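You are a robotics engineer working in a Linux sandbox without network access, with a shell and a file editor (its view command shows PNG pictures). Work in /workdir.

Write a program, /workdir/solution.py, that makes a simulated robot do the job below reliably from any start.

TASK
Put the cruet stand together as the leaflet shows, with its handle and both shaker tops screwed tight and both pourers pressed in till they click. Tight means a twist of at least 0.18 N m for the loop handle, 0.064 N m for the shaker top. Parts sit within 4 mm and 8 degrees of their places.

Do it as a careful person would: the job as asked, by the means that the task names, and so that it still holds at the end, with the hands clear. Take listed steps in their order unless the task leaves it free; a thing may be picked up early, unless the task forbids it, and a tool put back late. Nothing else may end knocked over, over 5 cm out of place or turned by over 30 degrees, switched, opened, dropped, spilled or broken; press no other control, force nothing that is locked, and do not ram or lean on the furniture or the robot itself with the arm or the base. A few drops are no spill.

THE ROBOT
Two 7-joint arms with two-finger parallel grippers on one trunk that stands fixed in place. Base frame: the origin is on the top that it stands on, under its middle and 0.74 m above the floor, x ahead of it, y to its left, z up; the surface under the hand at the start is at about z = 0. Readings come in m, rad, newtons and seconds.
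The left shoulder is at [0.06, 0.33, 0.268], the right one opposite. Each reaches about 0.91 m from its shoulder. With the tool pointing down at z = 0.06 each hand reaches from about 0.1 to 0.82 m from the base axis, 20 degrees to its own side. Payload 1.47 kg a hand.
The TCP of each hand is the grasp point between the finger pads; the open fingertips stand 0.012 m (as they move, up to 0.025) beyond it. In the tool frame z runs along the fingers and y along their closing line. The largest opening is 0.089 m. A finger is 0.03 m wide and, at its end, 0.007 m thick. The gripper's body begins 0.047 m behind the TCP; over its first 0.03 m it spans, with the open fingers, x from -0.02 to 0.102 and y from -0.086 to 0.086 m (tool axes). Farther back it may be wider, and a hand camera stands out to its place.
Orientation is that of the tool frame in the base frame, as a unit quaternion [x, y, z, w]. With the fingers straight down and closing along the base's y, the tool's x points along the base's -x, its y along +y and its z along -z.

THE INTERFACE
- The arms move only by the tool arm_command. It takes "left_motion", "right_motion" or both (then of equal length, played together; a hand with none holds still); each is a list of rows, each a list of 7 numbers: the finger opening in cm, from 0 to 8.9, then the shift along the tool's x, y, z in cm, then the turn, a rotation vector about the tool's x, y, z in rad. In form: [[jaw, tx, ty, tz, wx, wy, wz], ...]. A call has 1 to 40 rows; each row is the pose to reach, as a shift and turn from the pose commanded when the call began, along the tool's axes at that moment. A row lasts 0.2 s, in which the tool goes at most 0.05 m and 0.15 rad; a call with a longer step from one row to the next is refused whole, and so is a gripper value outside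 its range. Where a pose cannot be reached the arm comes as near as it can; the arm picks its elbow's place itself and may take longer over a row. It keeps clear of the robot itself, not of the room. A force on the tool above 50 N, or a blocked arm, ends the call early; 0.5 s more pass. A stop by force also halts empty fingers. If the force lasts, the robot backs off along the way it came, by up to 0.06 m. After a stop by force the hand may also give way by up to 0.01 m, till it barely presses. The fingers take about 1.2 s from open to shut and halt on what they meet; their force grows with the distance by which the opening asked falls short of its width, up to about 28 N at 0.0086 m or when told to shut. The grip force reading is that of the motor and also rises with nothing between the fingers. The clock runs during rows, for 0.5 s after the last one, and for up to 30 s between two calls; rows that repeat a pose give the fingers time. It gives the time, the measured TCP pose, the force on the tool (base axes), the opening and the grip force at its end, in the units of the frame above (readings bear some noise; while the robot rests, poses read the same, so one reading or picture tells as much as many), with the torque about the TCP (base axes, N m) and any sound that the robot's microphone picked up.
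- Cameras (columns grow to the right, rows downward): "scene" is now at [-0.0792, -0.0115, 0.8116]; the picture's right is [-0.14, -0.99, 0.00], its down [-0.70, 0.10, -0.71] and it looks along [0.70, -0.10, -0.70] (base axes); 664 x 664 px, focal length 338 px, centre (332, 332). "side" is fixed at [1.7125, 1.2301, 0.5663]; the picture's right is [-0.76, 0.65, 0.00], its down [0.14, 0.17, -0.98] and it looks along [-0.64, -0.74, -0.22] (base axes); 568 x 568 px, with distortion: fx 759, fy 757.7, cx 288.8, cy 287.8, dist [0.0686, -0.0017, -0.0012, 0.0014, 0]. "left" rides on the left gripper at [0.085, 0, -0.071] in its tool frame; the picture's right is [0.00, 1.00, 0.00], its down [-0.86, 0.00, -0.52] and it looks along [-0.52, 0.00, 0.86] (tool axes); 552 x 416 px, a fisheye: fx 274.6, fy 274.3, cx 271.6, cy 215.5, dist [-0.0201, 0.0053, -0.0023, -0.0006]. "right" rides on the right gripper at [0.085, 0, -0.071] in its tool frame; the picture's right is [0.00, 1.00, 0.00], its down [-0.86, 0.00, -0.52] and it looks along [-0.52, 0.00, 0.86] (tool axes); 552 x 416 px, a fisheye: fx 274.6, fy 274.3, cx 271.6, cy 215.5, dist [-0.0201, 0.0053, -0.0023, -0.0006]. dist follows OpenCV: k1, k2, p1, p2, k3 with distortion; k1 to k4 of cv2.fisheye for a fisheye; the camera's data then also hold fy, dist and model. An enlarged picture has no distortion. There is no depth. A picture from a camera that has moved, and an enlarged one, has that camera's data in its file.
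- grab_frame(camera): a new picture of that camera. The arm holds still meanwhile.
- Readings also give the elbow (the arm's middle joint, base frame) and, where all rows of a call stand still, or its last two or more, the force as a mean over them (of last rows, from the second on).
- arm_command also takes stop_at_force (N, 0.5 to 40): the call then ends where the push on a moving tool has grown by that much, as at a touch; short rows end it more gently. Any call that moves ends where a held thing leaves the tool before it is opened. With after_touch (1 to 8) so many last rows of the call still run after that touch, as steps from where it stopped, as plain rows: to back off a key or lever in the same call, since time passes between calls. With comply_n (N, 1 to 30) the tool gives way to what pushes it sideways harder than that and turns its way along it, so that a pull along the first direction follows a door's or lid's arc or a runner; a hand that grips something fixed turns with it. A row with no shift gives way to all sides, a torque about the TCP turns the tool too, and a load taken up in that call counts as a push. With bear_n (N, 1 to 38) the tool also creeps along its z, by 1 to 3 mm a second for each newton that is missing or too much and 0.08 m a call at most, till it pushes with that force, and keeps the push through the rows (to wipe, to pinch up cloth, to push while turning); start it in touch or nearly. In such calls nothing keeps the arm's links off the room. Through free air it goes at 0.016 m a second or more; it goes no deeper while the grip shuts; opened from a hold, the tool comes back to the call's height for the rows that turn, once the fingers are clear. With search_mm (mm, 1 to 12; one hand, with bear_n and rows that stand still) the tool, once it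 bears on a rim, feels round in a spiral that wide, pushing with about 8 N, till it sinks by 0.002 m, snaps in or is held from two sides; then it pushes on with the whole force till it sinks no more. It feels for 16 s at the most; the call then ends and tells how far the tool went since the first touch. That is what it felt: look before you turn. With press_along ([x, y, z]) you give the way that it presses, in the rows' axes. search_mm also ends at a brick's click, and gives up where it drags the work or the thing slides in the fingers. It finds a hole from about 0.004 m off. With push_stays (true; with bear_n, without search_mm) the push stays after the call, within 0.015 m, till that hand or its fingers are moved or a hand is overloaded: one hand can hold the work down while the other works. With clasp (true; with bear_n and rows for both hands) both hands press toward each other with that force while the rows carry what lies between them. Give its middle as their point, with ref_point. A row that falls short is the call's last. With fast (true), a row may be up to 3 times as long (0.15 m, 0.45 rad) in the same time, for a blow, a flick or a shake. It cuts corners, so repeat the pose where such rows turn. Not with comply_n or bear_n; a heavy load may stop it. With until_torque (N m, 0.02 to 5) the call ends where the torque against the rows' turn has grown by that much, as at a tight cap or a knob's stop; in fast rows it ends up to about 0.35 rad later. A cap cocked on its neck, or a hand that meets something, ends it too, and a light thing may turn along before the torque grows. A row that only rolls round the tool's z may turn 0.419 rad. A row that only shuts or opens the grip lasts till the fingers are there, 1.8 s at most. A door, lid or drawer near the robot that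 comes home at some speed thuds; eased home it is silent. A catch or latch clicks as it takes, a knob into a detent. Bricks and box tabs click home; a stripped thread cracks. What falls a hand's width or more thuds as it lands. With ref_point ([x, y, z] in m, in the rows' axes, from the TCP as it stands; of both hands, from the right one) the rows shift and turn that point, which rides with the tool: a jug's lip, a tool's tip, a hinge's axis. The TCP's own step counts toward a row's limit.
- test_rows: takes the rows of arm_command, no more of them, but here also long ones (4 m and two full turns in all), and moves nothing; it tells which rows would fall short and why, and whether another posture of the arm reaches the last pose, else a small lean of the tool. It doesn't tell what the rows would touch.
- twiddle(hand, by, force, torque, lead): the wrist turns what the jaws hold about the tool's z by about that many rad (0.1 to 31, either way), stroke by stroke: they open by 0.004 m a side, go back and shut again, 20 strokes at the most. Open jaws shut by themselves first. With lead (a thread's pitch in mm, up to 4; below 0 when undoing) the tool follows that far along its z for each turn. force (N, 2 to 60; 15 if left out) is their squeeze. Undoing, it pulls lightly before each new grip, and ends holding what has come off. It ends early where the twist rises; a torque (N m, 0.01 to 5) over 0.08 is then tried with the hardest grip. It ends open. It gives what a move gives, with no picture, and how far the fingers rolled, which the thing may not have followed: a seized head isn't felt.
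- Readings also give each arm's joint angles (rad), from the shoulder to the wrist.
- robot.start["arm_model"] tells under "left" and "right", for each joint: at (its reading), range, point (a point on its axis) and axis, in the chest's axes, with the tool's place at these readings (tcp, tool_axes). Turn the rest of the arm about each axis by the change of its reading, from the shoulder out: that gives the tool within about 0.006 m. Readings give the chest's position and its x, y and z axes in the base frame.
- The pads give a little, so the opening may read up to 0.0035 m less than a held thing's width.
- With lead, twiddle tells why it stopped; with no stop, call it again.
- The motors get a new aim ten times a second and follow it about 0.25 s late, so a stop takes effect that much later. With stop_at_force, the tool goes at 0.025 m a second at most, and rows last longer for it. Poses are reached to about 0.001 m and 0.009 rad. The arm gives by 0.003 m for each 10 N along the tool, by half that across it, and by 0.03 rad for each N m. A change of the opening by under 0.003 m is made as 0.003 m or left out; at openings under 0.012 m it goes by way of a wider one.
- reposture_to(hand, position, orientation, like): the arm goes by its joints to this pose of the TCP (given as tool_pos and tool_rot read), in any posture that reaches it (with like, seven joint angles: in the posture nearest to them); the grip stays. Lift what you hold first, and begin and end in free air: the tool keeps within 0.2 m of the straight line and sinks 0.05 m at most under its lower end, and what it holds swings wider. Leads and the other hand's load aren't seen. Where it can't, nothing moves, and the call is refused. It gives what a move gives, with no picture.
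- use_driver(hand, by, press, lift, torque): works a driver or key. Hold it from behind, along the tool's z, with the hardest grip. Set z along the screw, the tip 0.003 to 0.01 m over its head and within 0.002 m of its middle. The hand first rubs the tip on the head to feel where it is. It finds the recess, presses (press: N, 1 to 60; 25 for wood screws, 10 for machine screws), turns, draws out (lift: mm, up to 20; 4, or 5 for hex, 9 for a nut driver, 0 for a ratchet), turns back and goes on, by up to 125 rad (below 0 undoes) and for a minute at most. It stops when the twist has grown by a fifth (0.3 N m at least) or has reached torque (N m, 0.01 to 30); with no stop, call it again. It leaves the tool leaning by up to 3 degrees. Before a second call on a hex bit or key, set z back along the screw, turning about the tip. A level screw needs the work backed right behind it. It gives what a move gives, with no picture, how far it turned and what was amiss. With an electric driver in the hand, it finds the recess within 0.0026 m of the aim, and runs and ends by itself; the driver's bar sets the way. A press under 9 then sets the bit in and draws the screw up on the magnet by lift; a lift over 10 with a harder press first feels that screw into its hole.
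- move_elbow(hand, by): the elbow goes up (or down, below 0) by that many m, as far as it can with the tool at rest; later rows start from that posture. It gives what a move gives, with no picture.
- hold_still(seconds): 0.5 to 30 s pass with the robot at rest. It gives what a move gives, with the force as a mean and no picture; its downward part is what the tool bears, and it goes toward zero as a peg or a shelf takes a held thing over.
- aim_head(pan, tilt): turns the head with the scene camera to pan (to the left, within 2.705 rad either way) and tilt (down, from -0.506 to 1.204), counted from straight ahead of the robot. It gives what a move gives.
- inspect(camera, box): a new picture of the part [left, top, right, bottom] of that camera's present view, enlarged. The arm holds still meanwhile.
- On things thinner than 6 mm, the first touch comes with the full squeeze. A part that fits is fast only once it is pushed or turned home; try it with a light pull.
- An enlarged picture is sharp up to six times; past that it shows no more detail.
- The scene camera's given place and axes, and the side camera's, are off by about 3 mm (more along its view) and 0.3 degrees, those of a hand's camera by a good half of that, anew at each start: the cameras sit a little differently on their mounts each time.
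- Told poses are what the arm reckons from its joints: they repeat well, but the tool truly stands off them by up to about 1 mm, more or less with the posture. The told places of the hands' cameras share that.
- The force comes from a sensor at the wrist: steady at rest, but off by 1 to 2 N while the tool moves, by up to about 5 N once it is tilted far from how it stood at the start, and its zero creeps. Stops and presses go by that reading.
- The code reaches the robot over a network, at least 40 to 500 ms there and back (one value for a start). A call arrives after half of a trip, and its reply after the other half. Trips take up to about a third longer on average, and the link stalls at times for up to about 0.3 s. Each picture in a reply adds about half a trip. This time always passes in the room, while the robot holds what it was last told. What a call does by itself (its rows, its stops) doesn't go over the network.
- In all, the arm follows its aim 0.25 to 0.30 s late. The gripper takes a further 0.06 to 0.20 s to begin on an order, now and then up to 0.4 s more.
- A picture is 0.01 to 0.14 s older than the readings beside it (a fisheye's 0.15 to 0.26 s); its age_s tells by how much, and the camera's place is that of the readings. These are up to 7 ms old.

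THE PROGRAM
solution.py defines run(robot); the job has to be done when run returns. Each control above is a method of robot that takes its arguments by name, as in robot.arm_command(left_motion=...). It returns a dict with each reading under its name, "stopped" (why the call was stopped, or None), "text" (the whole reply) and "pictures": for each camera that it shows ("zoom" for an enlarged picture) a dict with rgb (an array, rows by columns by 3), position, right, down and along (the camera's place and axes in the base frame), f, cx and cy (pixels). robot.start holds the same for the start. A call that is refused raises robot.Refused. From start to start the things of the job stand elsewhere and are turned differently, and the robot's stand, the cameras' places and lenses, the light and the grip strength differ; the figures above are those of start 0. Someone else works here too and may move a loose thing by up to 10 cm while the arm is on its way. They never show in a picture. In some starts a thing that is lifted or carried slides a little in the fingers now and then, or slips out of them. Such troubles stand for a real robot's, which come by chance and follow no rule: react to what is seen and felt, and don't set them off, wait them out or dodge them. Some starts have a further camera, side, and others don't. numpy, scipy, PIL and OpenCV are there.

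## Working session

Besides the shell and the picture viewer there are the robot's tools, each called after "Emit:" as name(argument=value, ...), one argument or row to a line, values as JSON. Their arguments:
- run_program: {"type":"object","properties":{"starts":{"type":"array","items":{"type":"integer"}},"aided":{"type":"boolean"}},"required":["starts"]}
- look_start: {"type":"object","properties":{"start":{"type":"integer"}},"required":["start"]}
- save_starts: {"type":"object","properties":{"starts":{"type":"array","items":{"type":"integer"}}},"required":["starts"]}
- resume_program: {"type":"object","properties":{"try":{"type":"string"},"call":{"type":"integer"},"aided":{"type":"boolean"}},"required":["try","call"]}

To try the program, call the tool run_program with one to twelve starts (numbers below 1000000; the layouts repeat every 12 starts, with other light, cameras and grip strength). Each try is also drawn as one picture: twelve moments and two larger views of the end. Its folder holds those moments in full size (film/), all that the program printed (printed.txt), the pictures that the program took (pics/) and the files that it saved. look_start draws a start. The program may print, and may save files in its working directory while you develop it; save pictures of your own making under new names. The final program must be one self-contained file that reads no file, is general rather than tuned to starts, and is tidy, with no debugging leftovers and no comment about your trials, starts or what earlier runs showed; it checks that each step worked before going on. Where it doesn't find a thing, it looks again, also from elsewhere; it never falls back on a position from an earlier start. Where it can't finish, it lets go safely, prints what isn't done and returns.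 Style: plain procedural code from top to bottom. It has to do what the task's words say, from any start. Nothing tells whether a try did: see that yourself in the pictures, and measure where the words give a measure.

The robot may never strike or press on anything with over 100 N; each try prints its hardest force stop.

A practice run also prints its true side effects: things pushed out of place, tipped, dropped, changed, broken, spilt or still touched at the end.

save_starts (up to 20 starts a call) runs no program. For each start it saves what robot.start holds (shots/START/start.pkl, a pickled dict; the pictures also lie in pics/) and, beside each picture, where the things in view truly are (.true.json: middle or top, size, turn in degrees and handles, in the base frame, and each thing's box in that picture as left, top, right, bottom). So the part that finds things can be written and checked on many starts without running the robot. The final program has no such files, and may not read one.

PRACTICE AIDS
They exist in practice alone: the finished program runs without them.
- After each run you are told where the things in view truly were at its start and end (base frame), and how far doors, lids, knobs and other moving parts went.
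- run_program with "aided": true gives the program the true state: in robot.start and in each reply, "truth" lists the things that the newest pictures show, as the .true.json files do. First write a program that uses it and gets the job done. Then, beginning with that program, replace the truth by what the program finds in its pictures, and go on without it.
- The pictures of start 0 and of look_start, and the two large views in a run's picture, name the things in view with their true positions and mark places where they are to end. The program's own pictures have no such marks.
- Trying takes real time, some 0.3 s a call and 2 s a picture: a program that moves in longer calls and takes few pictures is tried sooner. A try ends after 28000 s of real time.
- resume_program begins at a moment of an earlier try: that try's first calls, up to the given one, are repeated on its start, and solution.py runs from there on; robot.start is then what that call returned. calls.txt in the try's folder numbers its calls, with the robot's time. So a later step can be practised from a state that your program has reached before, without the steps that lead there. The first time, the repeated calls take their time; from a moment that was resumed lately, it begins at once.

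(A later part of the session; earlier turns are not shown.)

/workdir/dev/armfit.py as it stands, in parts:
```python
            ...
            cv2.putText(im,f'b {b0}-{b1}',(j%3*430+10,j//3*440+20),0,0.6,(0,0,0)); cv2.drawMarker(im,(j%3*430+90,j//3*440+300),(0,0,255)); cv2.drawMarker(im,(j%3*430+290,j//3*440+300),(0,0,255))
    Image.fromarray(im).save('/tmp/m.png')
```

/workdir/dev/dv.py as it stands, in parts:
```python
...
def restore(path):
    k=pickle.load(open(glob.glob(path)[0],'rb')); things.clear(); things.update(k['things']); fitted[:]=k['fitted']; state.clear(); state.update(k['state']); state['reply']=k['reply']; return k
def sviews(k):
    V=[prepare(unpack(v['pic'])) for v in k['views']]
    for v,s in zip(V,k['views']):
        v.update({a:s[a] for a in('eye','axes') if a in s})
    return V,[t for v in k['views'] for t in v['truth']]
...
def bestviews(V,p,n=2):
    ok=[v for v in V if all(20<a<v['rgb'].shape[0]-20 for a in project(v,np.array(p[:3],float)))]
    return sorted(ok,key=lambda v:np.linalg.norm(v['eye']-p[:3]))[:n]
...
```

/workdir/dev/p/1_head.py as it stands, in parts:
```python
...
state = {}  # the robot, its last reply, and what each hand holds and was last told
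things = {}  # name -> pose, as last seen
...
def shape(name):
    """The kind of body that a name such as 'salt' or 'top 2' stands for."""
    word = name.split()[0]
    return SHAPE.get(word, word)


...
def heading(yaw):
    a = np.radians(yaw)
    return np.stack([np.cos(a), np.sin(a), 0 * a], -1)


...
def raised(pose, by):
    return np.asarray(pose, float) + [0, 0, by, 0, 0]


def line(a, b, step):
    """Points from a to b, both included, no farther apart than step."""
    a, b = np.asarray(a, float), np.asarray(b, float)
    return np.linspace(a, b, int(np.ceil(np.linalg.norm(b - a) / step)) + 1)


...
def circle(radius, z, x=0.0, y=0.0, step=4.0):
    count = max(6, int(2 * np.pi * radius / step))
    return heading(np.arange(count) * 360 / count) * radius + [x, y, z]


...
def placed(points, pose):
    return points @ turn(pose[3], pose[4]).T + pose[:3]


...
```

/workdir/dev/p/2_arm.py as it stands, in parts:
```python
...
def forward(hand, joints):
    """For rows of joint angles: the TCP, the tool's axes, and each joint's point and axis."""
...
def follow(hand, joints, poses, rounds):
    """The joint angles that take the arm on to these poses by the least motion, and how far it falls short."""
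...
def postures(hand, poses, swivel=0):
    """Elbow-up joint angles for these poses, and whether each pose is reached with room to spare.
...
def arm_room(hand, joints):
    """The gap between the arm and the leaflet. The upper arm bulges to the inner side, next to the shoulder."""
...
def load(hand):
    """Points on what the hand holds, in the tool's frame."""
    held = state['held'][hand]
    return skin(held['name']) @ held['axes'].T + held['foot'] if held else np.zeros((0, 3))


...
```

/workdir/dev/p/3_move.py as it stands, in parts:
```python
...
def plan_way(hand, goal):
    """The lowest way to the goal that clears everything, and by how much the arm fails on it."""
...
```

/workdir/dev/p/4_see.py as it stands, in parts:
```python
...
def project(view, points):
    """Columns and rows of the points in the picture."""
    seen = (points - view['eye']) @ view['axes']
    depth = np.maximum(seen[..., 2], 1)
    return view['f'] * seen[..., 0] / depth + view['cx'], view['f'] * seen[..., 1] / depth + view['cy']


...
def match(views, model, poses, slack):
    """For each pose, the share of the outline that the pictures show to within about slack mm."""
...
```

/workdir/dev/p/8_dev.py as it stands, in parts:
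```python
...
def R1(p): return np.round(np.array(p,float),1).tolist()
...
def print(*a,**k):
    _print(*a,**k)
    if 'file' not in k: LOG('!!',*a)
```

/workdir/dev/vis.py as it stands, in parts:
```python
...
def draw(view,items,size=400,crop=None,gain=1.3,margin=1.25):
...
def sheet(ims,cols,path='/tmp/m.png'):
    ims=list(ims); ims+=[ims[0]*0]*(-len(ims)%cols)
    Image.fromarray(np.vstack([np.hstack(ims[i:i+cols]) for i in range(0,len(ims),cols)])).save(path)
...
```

```bash
cd /workdir; grep -B3 -A3 leant runs/037_start25/log.txt | cut -c1-330 | head -40; sed -n 326,332p runs/037_start35/log.txt | cut -c1-250; grep -n -A8 '^#262' runs/037_start35/log.txt | cut -c1-200;  grep -n  '^#2[89][0-9] \|^#30[0-9] ' runs/037_start35/log.txt | cut -c1-200
```

```text
#481 1155 grasp<insert l [565.6, 198.2, 83.9, -60.8, 45.1] F[0.4, 1.5, 0.4] T0.13 w35.1 [0.66, 0.92, -0.32, 1.22, -0.22, 1.66, 2.5]
   LOOK k089 pourer 1 [549.7, 226.5, 12.0, -59.9, 90.0] rate 0.77 moved 0.5 ERR [0.3, -0.9, 0.0] true yaw 30 tilt 90
#483 1157 grasp<insert l [565.2, 199.0, 63.9, -59.8, 45.2] F[0.4, 1.3, 0.3] T0.12 w35.1 [0.65, 0.96, -0.32, 1.21, -0.2, 1.65, 2.52]
#484 1160 grasp<insert l [565.8, 198.2, 29.7, -60.0, 45.0] F[0.5, 1.4, 0.4] T0.12 w35.1 [0.64, 1.01, -0.31, 1.21, -0.19, 1.6, 2.54] the left upper arm leant on something, up to 25 N
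#485 1162 set_jaws<grasp l [566.1, 197.7, 29.7, -60.0, 44.9] F[0.4, 1.3, 0.4] T0.12 w23.5 [0.64, 1.01, -0.31, 1.21, -0.19, 1.59, 2.54] the left upper arm leant on something, up to 22 N
#486 1169 travel<deliver l [527.4, 20.9, 170.5, 116.8, -27.8] F[0.5, 0.6, 0.1] T0.06 w23.5 [0.48, 0.81, 0.34, 1.05, -0.4, 1.78, -0.31] the left upper arm leant on something, up to 22 N
#487 1171 travel<deliver l [492.6, 6.1, 228.6, 89.8, -44.8] F[0.5, 0.7, 0.7] T0.07 w23.5 [0.71, 0.81, 0.32, 0.97, -0.69, 2.04, -0.66]
   INHAND k090 pourer 1 shift [-0.0, -0.1, 0.2] rate 0.65 ERR [-0.2, -0.4, -0.4] true yaw -101 tilt 0
   LOOK k091 vinegar [492.0, 23.3, 6.0, 110.0, 0.0] rate 0.59 moved 0.4 ERR [-0.0, -0.7, 0.0] true yaw 20 tilt 0
--
#531 1268 grasp<insert l [563.8, 198.3, 83.8, -59.9, 45.2] F[0.3, 1.7, 0.2] T0.13 w32.4 [0.78, 0.96, -0.53, 1.22, -0.07, 1.66, 2.42]
   LOOK k100 pourer 2 [547.2, 226.5, 12.0, -60.1, 90.0] rate 0.77 moved 0.2 ERR [-0.3, 0.1, 0.0] true yaw 31 tilt 90
#533 1270 grasp<insert l [563.0, 198.4, 64.0, -60.3, 45.3] F[0.4, 1.8, 0.1] T0.15 w32.4 [0.78, 0.98, -0.52, 1.24, -0.06, 1.62, 2.43]
#534 1273 grasp<insert l [563.5, 198.6, 29.1, -60.3, 45.1] F[0.6, 1.9, 0.4] T0.17 w32.4 [0.76, 1.04, -0.5, 1.23, -0.05, 1.57, 2.45] the left upper arm leant on something, up to 6 N
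#535 1275 set_jaws<grasp l [563.4, 198.6, 29.3, -60.3, 45.1] F[0.7, 1.8, 0.4] T0.17 w23.5 [0.76, 1.04, -0.5, 1.23, -0.05, 1.57, 2.45]
#536 1282 travel<deliver l [550.7, 89.4, 227.6, -140.2, -45.0] F[1.6, 1.9, -2.3] T0.06 w23.5 [0.16, 0.66, 0.05, 1.23, 0.57, 1.77, 0.86]
   INHAND k101 pourer 2 shift [-0.0, -0.1, 0.1] rate 0.66 ERR [0.4, 0.3, 0.5] true yaw 29 tilt 1
   GRASP left [371.5, 312.2, 33.7, 140.0, 30.0] gap 3.5 opening 44
#295 505 set_elbow<travel l [470.4, 479.7, 340.1, 180.0, 14.9] F[0.6, -0.1, 0.4] T0.01 w43.5 [0.14, -0.38, -0.45, 2.13, -0.09, 1.11, -0.27]
#296 506 set_elbow<travel l [469.8, 480.5, 340.3, 180.0, 15.1] F[0.2, 0.7, 0.7] T-0.02 w43.5 [0.28, -0.41, -0.56, 2.13, -0.16, 1.11, -0.22]
!! Mishap: the left hand has no way to where it should go.
#297 507 set_elbow<travel l [470.0, 480.1, 340.2, 180.0, 14.9] F[0.5, 0.2, 0.7] T-0.02 w43.5 [0.28, -0.41, -0.56, 2.13, -0.16, 1.11, -0.22]
#298 508 set_elbow<travel l [470.0, 480.1, 340.2, 180.0, 14.9] F[0.6, 0.2, 0.6] T-0.01 w43.5 [0.28, -0.41, -0.56, 2.13, -0.16, 1.11, -0.22]
#299 511 travel<survey l [470.0, 99.4, 339.6, -180.0, 14.9] F[0.5, 0.1, 0.3] T0.0 w43.5 [0.46, -0.21, 0.1, 2.01, -0.13, 1.12, 0.61]
298:#262 481 set_elbow<travel l [400.2, 363.9, 259.4, 120.1, 29.9] F[-0.2, -0.6, -0.1] T0.04 w43.5 [0.53, -0.82, -0.79, 2.57, -0.08, 1.0, -1.14]
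299-#263 484 travel<survey l [470.3, 100.3, 340.3, -179.9, 14.9] F[0.4, 0.1, 0.6] T0.0 w43.5 [0.36, -0.22, 0.19, 2.01, -0.1, 1.12, 0.58]
300-#268 486 travel<survey l [469.1, 290.3, 340.2, 180.0, 14.9] F[0.5, 0.1, 0.8] T0.0 w43.5 [0.26, -0.44, -0.12, 2.22, -0.1, 1.1, 0.18]
301-#273 489 travel<survey l [470.5, 479.8, 340.3, 180.0, 14.9] F[0.4, 0.2, 0.5] T-0.01 w43.5 [0.14, -0.38, -0.45, 2.13, -0.09, 1.11, -0.27]
302-#278 493 travel<survey r [469.8, -99.8, 339.5, -179.9, 14.9] F[0.0, -0.1, 0.1] T-0.01 w44.0 [0.15, -0.23, 0.38, 2.02, -0.05, 1.11, 0.55]
303-#283 494 set_elbow<travel r [469.7, -99.7, 339.4, -179.9, 14.9] F[0.0, -0.1, 0.1] T-0.01 w44.0 [0.15, -0.23, 0.38, 2.02, -0.05, 1.11, 0.55]
304-#284 495 set_elbow<travel r [469.9, -99.3, 339.5, -179.8, 14.9] F[0.0, 0.0, -0.1] T-0.01 w44.0 [0.54, -0.21, 0.04, 2.01, -0.15, 1.12, 0.62]
305-#285 498 travel<survey r [469.6, -290.5, 339.7, -179.9, 14.9] F[0.1, -0.1, 0.0] T-0.01 w44.0 [0.38, -0.45, -0.22, 2.22, -0.16, 1.11, 0.22]
306-#290 501 travel<survey r [469.9, -480.1, 340.2, 180.0, 14.8] F[-0.1, 0.0, -0.1] T-0.01 w44.0 [0.27, -0.41, -0.55, 2.13, -0.16, 1.12, -0.22]
303:#283 494 set_elbow<travel r [469.7, -99.7, 339.4, -179.9, 14.9] F[0.0, -0.1, 0.1] T-0.01 w44.0 [0.15, -0.23, 0.38, 2.02, -0.05, 1.11, 0.55]
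304:#284 495 set_elbow<travel r [469.9, -99.3, 339.5, -179.8, 14.9] F[0.0, 0.0, -0.1] T-0.01 w44.0 [0.54, -0.21, 0.04, 2.01, -0.15, 1.12, 0.62]
305:#285 498 travel<survey r [469.6, -290.5, 339.7, -179.9, 14.9] F[0.1, -0.1, 0.0] T-0.01 w44.0 [0.38, -0.45, -0.22, 2.22, -0.16, 1.11, 0.22]
306:#290 501 travel<survey r [469.9, -480.1, 340.2, 180.0, 14.8] F[-0.1, 0.0, -0.1] T-0.01 w44.0 [0.27, -0.41, -0.55, 2.13, -0.16, 1.12, -0.22]
327:#295 505 set_elbow<travel l [470.4, 479.7, 340.1, 180.0, 14.9] F[0.6, -0.1, 0.4] T0.01 w43.5 [0.14, -0.38, -0.45, 2.13, -0.09, 1.11, -0.27]
328:#296 506 set_elbow<travel l [469.8, 480.5, 340.3, 180.0, 15.1] F[0.2, 0.7, 0.7] T-0.02 w43.5 [0.28, -0.41, -0.56, 2.13, -0.16, 1.11, -0.22]
330:#297 507 set_elbow<travel l [470.0, 480.1, 340.2, 180.0, 14.9] F[0.5, 0.2, 0.7] T-0.02 w43.5 [0.28, -0.41, -0.56, 2.13, -0.16, 1.11, -0.22]
331:#298 508 set_elbow<travel l [470.0, 480.1, 340.2, 180.0, 14.9] F[0.6, 0.2, 0.6] T-0.01 w43.5 [0.28, -0.41, -0.56, 2.13, -0.16, 1.11, -0.22]
332:#299 511 travel<survey l [470.0, 99.4, 339.6, -180.0, 14.9] F[0.5, 0.1, 0.3] T0.0 w43.5 [0.46, -0.21, 0.1, 2.01, -0.13, 1.12, 0.61]
333:#304 513 travel<survey l [470.0, 291.0, 339.6, 180.0, 14.9] F[0.5, 0.3, 0.3] T-0.01 w43.5 [0.36, -0.45, -0.2, 2.22, -0.14, 1.11, 0.21]
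334:#309 516 travel<survey l [470.3, 480.6, 340.6, -180.0, 15.1] F[0.4, 0.0, 0.5] T0.01 w43.5 [0.24, -0.4, -0.53, 2.13, -0.15, 1.11, -0.23]
```

```bash
cd /workdir; cat > /tmp/u.py <<'E'
exec(open('/workdir/dev/dv.py').read())
import re
for run in sorted(glob.glob('runs/037_*')):
    ks=sorted(glob.glob(run+'/a*.pkl')); k=restore(ks[2]); 
    L=[m for m in (re.match(r'#(\d+) \d+ (\S+) ([lr]) (\[.*?\]) F.*? w[\d.]+ ?(\[.*?\])(.*)',l) for l in open(run+'/log.txt')) if m]
    out=[]
    for m in L:
        h='left' if m[3]=='l' else 'right'
        g=arm_room(h,np.array([eval(m[5])]))[0]
        if g<6 or 'leant' in m[6]: out.append(f"{m[1]}{m[3]}:{m[2][:10]}:{g:.0f}"+('!' if 'leant' in m[6] else ''))
    print(run,R1(things['leaflet']),len(out),' '.join(out[:40]))
E
python3 /tmp/u.py; grep -n 'GRASP' runs/037_start25/log.txt | tail -5; grep -n '^#47[0-9]\|^#480' runs/037_start25/log.txt | cut -c1-200
```

```text
runs/037_start25 [167.0, 2.0, 0.0, -1.0, 0.0] 6 469l:grasp<lay_:4 470l:set_jaws<g:4 484l:grasp<inse:9! 485l:set_jaws<g:9! 486l:travel<del:17! 534l:grasp<inse:10!
runs/037_start27 [223.5, -132.5, 0.0, -1.8, 0.0] 0 
runs/037_start28 [221.5, -259.0, 0.0, 1.0, 0.0] 0 
runs/037_start30 [167.0, -7.0, 0.0, -2.6, 0.0] 0 
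runs/037_start31 [167.0, -4.5, 0.0, 3.4, 0.0] 4 198l:travel<par:5 221l:set_elbow<:5 247l:set_elbow<:3 346l:travel<del:5
runs/037_start32 [225.5, -22.0, 0.0, 9.6, 0.0] 0 
runs/037_start34 [228.0, -114.5, 0.0, 2.0, 0.0] 0 
runs/037_start35 [161.0, 16.5, 0.0, -1.2, 0.0] 38 261l:set_elbow<:1 342l:set_elbow<:-4 362l:fit_top<at:3 363l:fit_top<at:4 364l:set_jaws<f:4 368l:fit_top<at:3 369l:fit_top<at:4 370l:set_jaws<f:4 374l:fit_top<at:3 375l:fit_top<at:3 376l:set_jaws<f:4 385l:fit_top<at:3 386l:fit_top<at:4 387l:set_jaws<f:4 396l:fit_top<at:6 397l:set_jaws<f:6 401l:fit_top<at:2 402l:fit_top<at:3 403l:set_jaws<f:3 407l:fit_top<at:2 408l:fit_top<at:2 409l:set_jaws<f:2 424l:fit_top<at:6 425l:fit_top<at:6 426l:set_jaws<f:6 481l:fit_top<at:5 482l:fit_top<at:6 483l:set_jaws<f:6 499l:fit_top<at:6 510l:fit_top<at:5 522l:fit_top<at:6 523l:fit_top<at:6 524l:set_jaws<f:6 528l:fit_top<at:6 529l:fit_top<at:6 530l:set_jaws<f:6 707r:travel<gra:0 709r:let_go<att:4
493:   GRASP left [413.2, 346.8, 127.0, 180.0, 0.0] gap 40.0 opening 34
513:   GRASP left [609.9, 576.8, 39.3, 174.8, 0.0] gap 3.2 opening 32
530:   GRASP left [565.6, 199.4, 29.2, 300.1, 45.0] gap 6.6 opening 34
573:   GRASP left [420.7, 422.2, 37.3, 250.1, 0.0] gap 31.4 opening 32
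588:   GRASP left [563.2, 199.6, 29.2, 301.0, 45.0] gap 5.2 opening 34
522:#470 1126 set_jaws<grasp l [607.2, 578.3, 39.2, 174.8, 0.1] F[0.9, -0.4, 0.2] T0.01 w22.4 [0.13, 0.82, -0.7, 1.63, 0.62, 0.93, -0.88]
523:#471 1134 travel<put_down l [560.0, 204.0, 70.1, -59.9, -0.2] F[1.1, -0.3, -0.1] T0.01 w21.9 [1.25, 0.75, -1.14, 2.0, 0.85, 0.97, 1.78]
524:#472 1136 lower<lower l [559.3, 205.0, 55.5, -59.9, -0.2] F[0.9, -0.4, 0.1] T0.01 w21.9 [1.23, 0.77, -1.1, 2.0, 0.88, 0.94, 1.76]
525:#473 1139 lower<lower l [560.5, 204.5, 39.5, -59.9, -0.2] F[1.0, 0.0, 0.4] T0.01 w21.9 [1.22, 0.81, -1.08, 2.0, 0.92, 0.93, 1.74] stopped in row 9 (left hand): TOUCH
527:#474 1141 set_jaws<release l [560.5, 204.4, 39.5, -59.9, -0.2] F[0.9, -0.1, 0.2] T0.0 w32.1 [1.22, 0.81, -1.08, 2.0, 0.92, 0.93, 1.74]
528:#475 1143 release<put_down l [559.7, 205.0, 99.8, -59.9, -0.2] F[1.1, -0.3, 0.0] T0.01 w32.1 [1.3, 0.71, -1.2, 1.98, 0.8, 1.02, 1.8]
531:#477 1146 set_elbow<travel l [560.2, 204.7, 260.1, -59.9, -0.1] F[1.1, -0.5, -0.2] T0.01 w35.1 [1.43, 0.55, -1.47, 1.76, 0.56, 1.36, 1.94]
532:#478 1149 set_elbow<travel l [560.7, 204.4, 260.3, -59.8, -0.1] F[0.6, -0.2, -0.1] T0.01 w35.1 [0.52, 0.14, -0.3, 1.78, 0.04, 1.22, 2.31]
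533:#479 1153 travel<grasp l [566.0, 199.0, 89.8, -59.9, 45.0] F[0.8, 1.5, 0.6] T0.17 w35.1 [0.65, 0.91, -0.33, 1.21, -0.21, 1.68, 2.51]
```

```bash
cd /workdir; grep -l leant runs/*/log.txt | tr '\n' ' '; cat > /tmp/u.py <<'E'
exec(open('/workdir/dev/dv.py').read())
import re
def local(hand,joints,leaf):
    _, _, points, axes = forward(hand, joints[None]); points=points[0]; axes=axes[0]
    upper = axes[2] * np.sign(((points[3] - points[1]) * axes[2]).sum())
    facing = heading(np.degrees(joints[0]) * (-1 if hand == 'left' else 1))
    inward = np.cross(facing, [0, 0, 1 if hand == 'left' else -1])
    c=np.cross(upper,inward); c*=np.sign(c@facing)
    P=placed(np.vstack([line((97, y, 0), (-53, y, 265), 4) for y in range(-210, 211, 4)]),leaf)
    return (P-points[1])@np.array([upper,inward,c]).T
free=[];hit=[]
for run in sorted(glob.glob('runs/037_*')):
    ks=sorted(glob.glob(run+'/a*.pkl')); k=restore(ks[2]); leaf=things['leaflet']
    L=[m for m in (re.match(r'#(\d+) \d+ (\S+) ([lr]) (\[.*?\]) F.*? w[\d.]+ ?(\[.*?\])(.*)',l) for l in open(run+'/log.txt')) if m]
    for m in L:
        h='left' if m[3]=='l' else 'right'; j=np.array(eval(m[5]))
        if arm_room(h,j[None])[0]>45: continue
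        P=local(h,j,leaf); P=P[(P[:,0]>-80)&(P[:,0]<260)&(np.abs(P[:,2])<100)&(P[:,1]<180)]
        if 'leant' in m[6] and 'travel' not in m[2]: hit.append(P); print(run,m[1],j)
        elif 'leant' not in m[6]: free.append(P)
F=np.vstack(free); print(len(F))
im=np.full((3*300,3*400,3),255,np.uint8)
for i,(lo,hi) in enumerate([(0,15),(15,30),(30,40),(40,48),(48,56),(56,64),(64,72),(72,80),(80,100)]):
    o=np.array([(i%3)*400+90,(i//3)*300+60])
    for P,col in [(F,(160,160,160))]+list(zip(hit,[(0,0,255),(0,0,255),(255,0,0)])):
        Q=P[(np.abs(P[:,2])>=lo)&(np.abs(P[:,2])<hi)]
        for q in np.unique(Q[:,:2].round().astype(int),axis=0): cv2.circle(im,tuple((o+q).tolist()),1,col,-1)
    for a in range(0,251,50): cv2.line(im,(int(o[0]+a),int(o[1]-5)),(int(o[0]+a),int(o[1]+5)),(0,0,0))
    for b in range(0,151,50): cv2.line(im,(int(o[0]-5),int(o[1]+b)),(int(o[0]+5),int(o[1]+b)),(0,0,0))
    cv2.putText(im,f'|c| {lo}-{hi}',tuple((o-[60,40]).tolist()),0,0.5,(0,0,0))
cv2.imwrite('/tmp/m.png',im)
E
python3 /tmp/u.py
```

```text
runs/034_start11/log.txt runs/034_start6/log.txt runs/037_start25/log.txt runs/037_start25 484 [ 0.64  1.01 -0.31  1.21 -0.19  1.6   2.54]
runs/037_start25 485 [ 0.64  1.01 -0.31  1.21 -0.19  1.59  2.54]
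runs/037_start25 534 [ 0.76  1.04 -0.5   1.23 -0.05  1.57  2.45]
149785
```

View /tmp/m.png

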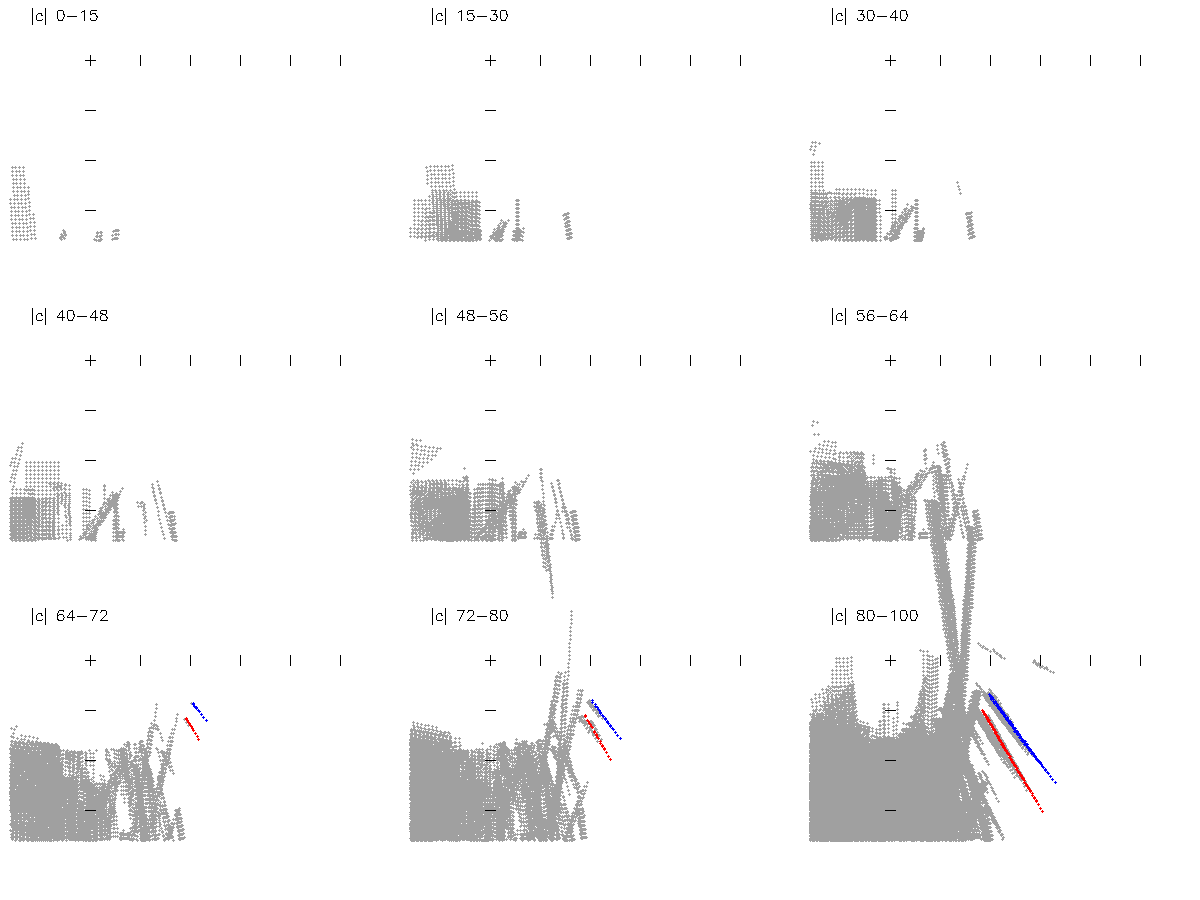

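```bash
cd /workdir; ls shots | head -30 | tr '\n' ' '; python3 - <<'E'
import json,glob
for s in (1,6,7,11,0):
    for f in glob.glob(f'/workdir/shots/{s}/pics/*scene*.true.json')+glob.glob(f'/workdir/shots/{s}/*scene*.true.json'):
        T=json.load(open(f)); T=T if isinstance(T,list) else T.get('things',T)
        for t in T:
            if 'leaflet' in t['name'] or 'stand' in t['name'] and 'dish' not in t['name']: print(s,t)
E
grep -h -B1 leant runs/034_start11/log.txt runs/034_start6/log.txt | cut -c1-220 | head -12; ls runs/037_start25 | grep -v pkl
```

```text
0 1 10 11 2 3 4 5 6 7 8 9 1 {'name': 'cruet leaflet', 'centre': [0.169, 0.005, 0.133], 'size': [0.42, 0.193, 0.265], 'yaw': 89.0, 'tilt': 0, 'foot_top_z': [0.0, 0.265], 'box': [243, 385, 477, 491]}
6 {'name': 'cruet leaflet', 'centre': [0.169, 0.002, 0.133], 'size': [0.42, 0.193, 0.265], 'yaw': 87.0, 'tilt': 0, 'foot_top_z': [0.0, 0.265], 'box': [204, 427, 464, 526]}
7 {'name': 'cruet leaflet', 'centre': [0.176, -0.006, 0.133], 'size': [0.42, 0.193, 0.265], 'yaw': 93.0, 'tilt': 0, 'foot_top_z': [0.0, 0.265], 'box': [264, 358, 459, 435]}
11 {'name': 'cruet leaflet', 'centre': [0.164, 0.015, 0.133], 'size': [0.42, 0.193, 0.265], 'yaw': 88.0, 'tilt': 0, 'foot_top_z': [0.0, 0.265], 'box': [200, 422, 454, 516]}
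0 {'name': 'cruet leaflet', 'centre': [0.222, -0.08, 0.133], 'size': [0.42, 0.193, 0.265], 'yaw': 88.0, 'tilt': 0, 'foot_top_z': [0.0, 0.265], 'box': [223, 437, 474, 546]}
#360 767 set_jaws<grasp l [400.2, 364.4, 33.5, 120.1, 30.1] F[0.5, -0.6, 0.0] T-0.01 w31.8
#361 773 travel<deliver l [409.5, 14.0, 121.3, 170.0, 30.0] F[-0.1, 0.0, -0.2] T0.0 w31.8 [0.1, 0.0, 0.7, 2.5, -1.0, 0.3, 1.5] the left upper arm leant on something, up to 4 N
--
#387 784 travel<grasp l [604.5, 326.4, 93.8, 47.7, 27.7] F[0.6, 0.0, -0.4] T-0.04 w43.7 [-0.3, 0.7, 0.3, 1.5, 0.2, 1.4, -2.5]
#388 785 travel<grasp l [607.1, 337.9, 93.9, 40.0, 30.0] F[0.2, 0.3, -0.5] T0.01 w43.7 [-0.3, 0.8, 0.3, 1.3, 0.1, 1.5, -2.6] the left upper arm leant on something, up to 4 N
calls.txt
film
film.png
log.txt
pics
printed.txt
solution.py
```

```bash
cd /workdir; cp -r dev/p dev/old6; ls runs/037_start35/s0[5-6]*.pkl; cat > /tmp/u.py <<'E'
exec(open('/workdir/dev/dv.py').read())
np.set_printoptions(linewidth=200,suppress=True,precision=2)
k=restore('runs/037_start35/k053.pkl'); print(k['calls'],k['name'])
things['top 1']=np.array([371.5,312.2,4,0,0])
hand='left'; state['pose'][hand]=np.array([470,480,340,180,15.]); state['held'][hand]=None; state['jaw'][hand]=44
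state['reply']=dict(state['reply']); 
for j0 in ([0.14, -0.38, -0.45, 2.13, -0.09, 1.11, -0.27],[0.28, -0.41, -0.56, 2.13, -0.16, 1.11, -0.22]):
    state['reply']['left_joint angles']=j0
    goal=np.array([371.5, 312.2, 93.7, 140.0, 30.0])
    way,fault=plan_way(hand,goal); print(fault)
    j=np.array([j0])
    for i,p in enumerate(way):
        j,s=follow(hand,j,p[None],2)
        if i%8==7: print(p,j[0],s,arm_room(hand,j))
for sw in (0,.3,.6,.9,1.2):
    j,g=postures(hand,raised(goal,-60),sw); print(sw,j,g,arm_room(hand,j))
print(R1(things['leaflet']))
E
python3 /tmp/u.py; for s in 31 35 25; do python3 dev/replay.py 037_start$s; done
```

```text
runs/037_start35/s052.pkl
runs/037_start35/s053.pkl
runs/037_start31 repostures 1014 j0 err rms/max 0.09 0.37 0 
runs/037_start35 repostures 1057 j0 err rms/max 0.23 2.36 2 263l:travel<survey:1 344l:travel<deliver:-4
runs/037_start25 repostures 18 j0 err rms/max 0.05 0.15 0 Traceback (most recent call last):
  File "/tmp/u.py", line 3, in <module>
    k=restore('runs/037_start35/k053.pkl'); print(k['calls'],k['name'])
  File "<string>", line 9, in restore
IndexError: list index out of range
```

```bash
cd /workdir; sed -i 's#037_start35/k053#037_start35/s052#; s#print(k\[.calls.\],k\[.name.\])#print(k["calls"])#' /tmp/u.py; python3 /tmp/u.py; grep -n '^#3[34][0-9] ' runs/037_start35/log.txt | cut -c1-200
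```

```text
294
3.5094274861369312
[477.95 471.89 316.   180.    15.  ] [ 0.15 -0.36 -0.45  2.19 -0.09  1.03 -0.26] [0.] [10.55]
[499.14 450.28 220.   180.    15.  ] [ 0.18 -0.23 -0.46  2.36 -0.04  0.73 -0.25] [0.] [13.2]
[520.34 428.66 170.   171.49  18.19] [ 0.25 -0.1  -0.49  2.42  0.14  0.52 -0.51] [0.] [18.66]
[508.32 400.97 170.   151.06  25.85] [ 0.34 -0.18 -0.57  2.51  0.45  0.49 -1.11] [0.] [25.34]
[453.59 365.46 170.   140.    30.  ] [ 0.32 -0.4  -0.56  2.7   0.43  0.51 -1.28] [0.] [23.88]
[398.86 329.95 113.46 140.    30.  ] [ 0.38 -0.48 -0.54  2.95  0.53  0.29 -1.34] [0.] [28.92]
[371.5 312.2  93.7 140.   30. ] [ 0.43 -0.53 -0.54  3.06  0.57  0.19 -1.33] [5.51] [32.86]
13.894135759546272
[477.95 471.89 316.   180.    15.  ] [ 0.29 -0.39 -0.56  2.19 -0.16  1.04 -0.2 ] [0.] [21.32]
[499.14 450.28 220.   180.    15.  ] [ 0.33 -0.25 -0.6   2.36 -0.1   0.73 -0.21] [0.] [24.58]
[520.34 428.66 170.   171.49  18.19] [ 0.41 -0.12 -0.66  2.43  0.1   0.52 -0.48] [0.] [31.41]
[508.32 400.97 170.   151.06  25.85] [ 0.51 -0.21 -0.75  2.51  0.36  0.47 -1.05] [0.] [38.94]
[453.59 365.46 170.   140.    30.  ] [ 0.45 -0.45 -0.7   2.71  0.3   0.48 -1.18] [0.] [34.12]
[398.86 329.95 113.46 140.    30.  ] [ 0.47 -0.52 -0.67  2.97  0.34  0.26 -1.21] [0.] [35.55]
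[371.5 312.2  93.7 140.   30. ] [ 0.48 -0.56 -0.65  3.06  0.36  0.17 -1.19] [15.89] [36.56]
0 [[ 0.65 -0.13 -0.61  2.87  1.75  0.25 -2.37]] [ True] [49.68]
0.3 [[ 1.32 -0.56 -1.39  3.02  0.85 -0.22 -1.71]] [False] [85.05]
0.6 [[ 1.24 -0.48 -1.5   3.06  0.19 -0.2  -1.22]] [False] [89.83]
0.9 [[ 1.25 -0.42 -1.67  3.06 -0.33 -0.2  -0.85]] [False] [90.45]
1.2 [[ 1.35 -0.36 -1.89  3.02 -0.81 -0.22 -0.48]] [False] [96.1]
[161.0, 16.5, 0.0, -1.2, 0.0]
361:#333 534 set_elbow<travel l [470.1, 479.8, 340.3, -180.0, 15.1] F[0.3, -0.1, 0.5] T0.01 w43.5 [0.24, -0.41, -0.52, 2.14, -0.15, 1.11, -0.23]
362:#334 535 set_elbow<travel l [470.5, 479.9, 339.9, -180.0, 15.1] F[0.2, 0.4, 0.3] T-0.01 w43.5 [0.53, -0.5, -0.74, 2.13, -0.31, 1.14, -0.1]
363:#335 541 travel<grasp l [371.0, 312.0, 94.4, -39.9, -30.0] F[0.3, 0.1, 0.3] T-0.01 w43.5 [0.39, -0.52, -0.46, 3.06, 0.68, 0.21, 1.74]
366:#337 542 grasp<insert l [372.5, 311.3, 88.7, -40.1, -30.0] F[0.2, -0.2, 0.6] T0.01 w43.5 [0.46, -0.49, -0.52, 3.05, 0.72, 0.17, 1.7]
369:#339 544 grasp<insert l [371.7, 312.2, 68.5, -39.9, -30.1] F[0.2, -0.4, 0.6] T0.02 w43.5 [0.74, -0.44, -0.78, 3.04, 0.86, 0.05, 1.54]
370:#340 546 grasp<insert l [371.3, 311.7, 33.9, -40.1, -30.1] F[0.5, -0.1, 0.4] T-0.01 w43.5 [1.33, -0.56, -1.39, 3.01, 0.86, -0.23, 1.41]
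371:#341 547 set_jaws<grasp l [371.2, 311.8, 33.8, -40.1, -30.1] F[0.3, -0.1, 1.0] T-0.02 w31.7 [1.32, -0.56, -1.39, 3.01, 0.86, -0.23, 1.42]
372:#342 550 set_elbow<travel l [371.4, 312.2, 260.3, -40.0, -29.9] F[0.3, -0.1, 0.0] T-0.01 w31.7 [-0.06, -0.9, -0.1, 2.8, 0.38, 0.92, 2.12]
373:#343 551 set_elbow<travel l [371.2, 311.7, 260.3, -39.9, -29.8] F[0.2, 0.1, 0.2] T-0.02 w31.7 [0.29, -0.98, -0.41, 2.81, -0.0, 0.86, 2.42]
374:#344 556 travel<deliver l [542.3, 45.9, 200.2, -150.1, -30.1] F[-1.7, 0.2, -1.8] T0.08 w31.7 [0.67, 0.65, -0.47, 1.28, 0.63, 1.68, 0.69]
377:#347 558 lower<lower l [541.5, 44.3, 112.1, -150.0, -30.0] F[-1.7, 0.5, -1.8] T0.1 w31.7 [0.7, 0.74, -0.47, 1.4, 0.68, 1.51, 0.6]
378:#348 562 lower<lower l [542.3, 45.1, 91.5, -150.0, -30.1] F[-1.5, 0.1, -1.1] T0.07 w31.7 [0.69, 0.77, -0.46, 1.41, 0.69, 1.47, 0.58] stopped in row 17 (left hand): TOUCH
380:#349 564 set_jaws<release l [542.3, 45.1, 91.4, -150.0, -30.0] F[-1.5, 0.1, -1.5] T0.07 w43.5 [0.69, 0.77, -0.46, 1.41, 0.69, 1.47, 0.58]
```

```bash
cd /workdir; cat > /tmp/u.py <<'E'
exec(open('/workdir/dev/dv.py').read())
import re,collections
R=collections.defaultdict(list)
for f in glob.glob('runs/03[4-7]_*/log.txt'):
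    for l in open(f):
        m=re.match(r'\s+LOOK k\d+ (\w+)( \d)? (\[.*?\]) rate ([\d.-]+) moved [\d.]+ ?(ERR (\[.*?\]) true yaw \S+ tilt (\d+))?',l)
        if m:
            p=eval(m[3]); ok=m[6] and np.linalg.norm(eval(m[6]))<4.5 and abs(int(m[7])-p[4])<20
            R[m[1],'lying' if 45<p[4]<135 else 'up','seat' if p[2]>40 else 'free',bool(ok)].append(float(m[4]))
for k in sorted(R): print(k,len(R[k]),np.percentile(R[k],[0,10,50,90,100]).round(2))
k=restore('runs/037_start35/s105.pkl'); V,T=sviews(k)
print({n:R1(p) for n,p in things.items() if shape(n) in('socket','tray','pourer')})
ims=[]
for p in ([528,-420,8],things['socket 1'],things['socket 2']):
    v=bestviews(V,np.array(p,float),1)[0]; c=project(v,np.array(p[:3],float))
    ims.append(draw(v,[],380,crop=(c[0],c[1],120),gain=1))
sheet(ims,3)
E
python3 /tmp/u.py; grep -h -A22 SURVEY runs/037_start35/log.txt | sed -n 1,19p | cut -c1-110; sed -n '692,722p' runs/037_start35/log.txt | grep -v '^#' | grep 'search\|pourer'
```

```text
('carrier', 'up', 'free', False) 1 [0.09 0.09 0.09 0.09 0.09]
('carrier', 'up', 'free', True) 46 [0.51 0.56 0.63 0.67 0.69]
('dish', 'up', 'free', True) 393 [0.37 0.47 0.63 0.77 0.85]
('handle', 'up', 'free', True) 30 [0.45 0.52 0.58 0.63 0.66]
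('handle', 'up', 'seat', True) 15 [0.44 0.48 0.59 0.67 0.71]
('holder', 'up', 'free', True) 45 [0.38 0.41 0.5  0.6  0.62]
('oil', 'up', 'free', True) 55 [0.47 0.54 0.64 0.71 0.73]
('pepper', 'lying', 'free', True) 2 [0.47 0.47 0.48 0.48 0.48]
('pepper', 'up', 'free', True) 79 [0.49 0.59 0.66 0.72 0.8 ]
('pourer', 'lying', 'free', True) 127 [0.5  0.56 0.63 0.74 0.79]
('pourer', 'up', 'free', False) 2 [0.07 0.07 0.08 0.09 0.09]
('pourer', 'up', 'seat', True) 81 [0.5  0.54 0.61 0.68 0.71]
('salt', 'up', 'free', False) 1 [0.03 0.03 0.03 0.03 0.03]
('salt', 'up', 'free', True) 72 [0.55 0.65 0.76 0.87 0.92]
('top', 'up', 'free', False) 62 [0.34 0.36 0.42 0.45 0.54]
('top', 'up', 'free', True) 62 [0.46 0.52 0.59 0.65 0.68]
('top', 'up', 'seat', True) 91 [0.58 0.64 0.76 0.85 0.87]
('vinegar', 'up', 'free', True) 58 [0.49 0.54 0.63 0.71 0.78]
{'tray 1': [483.8, -338.5, 0.0, 182.0, 0.0], 'tray 2': [494.5, 326.2, 0.0, 179.9, 0.0], 'socket 1': [478.8, 402.8, 4.0, 0.0, 0.0], 'socket 2': [398.8, 403.0, 4.0, 0.0, 0.0], 'pourer 1': [456.9, 17.5, 105.0, 39.9, 0.0], 'pourer 2': [491.1, 482.9, 9.4, 325.9, 81.8]}
   SURVEY s002 missing [] 71 s
       leaflet [161.0, 16.5, 0.0, -1.2, 0.0] 
       tray 1 [484.0, -340.2, 0.0, 182.0, 0.0] 
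       tray 2 [495.2, 324.2, 0.0, 179.9, 0.0] 
       dish [521.9, -64.2, 0.0, 0.0, 0.0] ERR [-2.1, 1.8, 0.0] true yaw 64 tilt 0
       carrier [421.9, -322.2, 4.0, 92.2, 0.0] ERR [-0.6, 1.1, 0.0] true yaw 92 tilt 0
       oil [581.8, -261.5, 4.0, 0.0, 0.0] ERR [-1.2, 1.5, 0.0] true yaw 92 tilt 0
       vinegar [397.5, 255.2, 4.0, 0.0, 0.0] ERR [0.5, 0.2, 0.0] true yaw 90 tilt 0
       pepper [584.8, -341.5, 4.0, 0.0, 0.0] ERR [-1.2, 1.5, 0.0] true yaw 92 tilt 0
       salt [496.8, 255.0, 4.0, 0.0, 0.0] ERR [-0.2, 0.0, 0.0] true yaw 90 tilt 0
       socket 1 [477.0, 400.0, 4.0, 0.0, 0.0] 
       socket 2 [397.5, 400.2, 4.0, 0.0, 0.0] 
       handle [527.5, -418.2, 4.0, 1.5, 0.0] ERR [-0.5, 1.8, 0.0] true yaw 182 tilt 0
       top 1 [401.2, 365.0, 4.0, 0.0, 0.0] ERR [0.2, 0.0, 0.0] true yaw -43 tilt 0
       top 2 [477.8, 334.0, 4.0, 0.0, 0.0] ERR [-0.2, 0.0, 0.0] true yaw 153 tilt 0
       holder [586.0, 250.2, 4.0, 0.0, 0.0] ERR [-1.0, 0.2, 0.0] true yaw 90 tilt 0
       pourer 1 [415.2, 419.1, 16.0, 12.4, 90.0] ERR [0.5, -0.1, 0.0] true yaw -75 tilt 90
       pourer 2 [491.8, 482.9, 9.2, 325.9, 81.0] ERR [-0.1, -0.1, -0.6] true yaw 93 tilt 81
   GRASP right [521.9, -64.2, 75.0, -180.0, 0.0] gap 40.0 opening 40
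!! Mishap: there is no room to take the pourer 2.
      search pourer 2 0.48
       pourer 1 [457.8, 17.5, 105.0, 40.3, 0.0] ERR [0.8, -0.5, 1.0] true yaw -133 tilt 0
       pourer 2 [491.5, 482.8, 9.2, 325.1, 81.0] ERR [-0.6, -0.5, -0.6] true yaw 93 tilt 81
!! Mishap: there is no room to take the pourer 2.Traceback (most recent call last):
  File "/tmp/u.py", line 16, in <module>
    ims.append(draw(v,[],380,crop=(c[0],c[1],120),gain=1))
               ~~~~^^^^^^^^^^^^^^^^^^^^^^^^^^^^^^^^^^^^^^
  File "<string>", line 12, in draw
ValueError: need at least one array to concatenate
```

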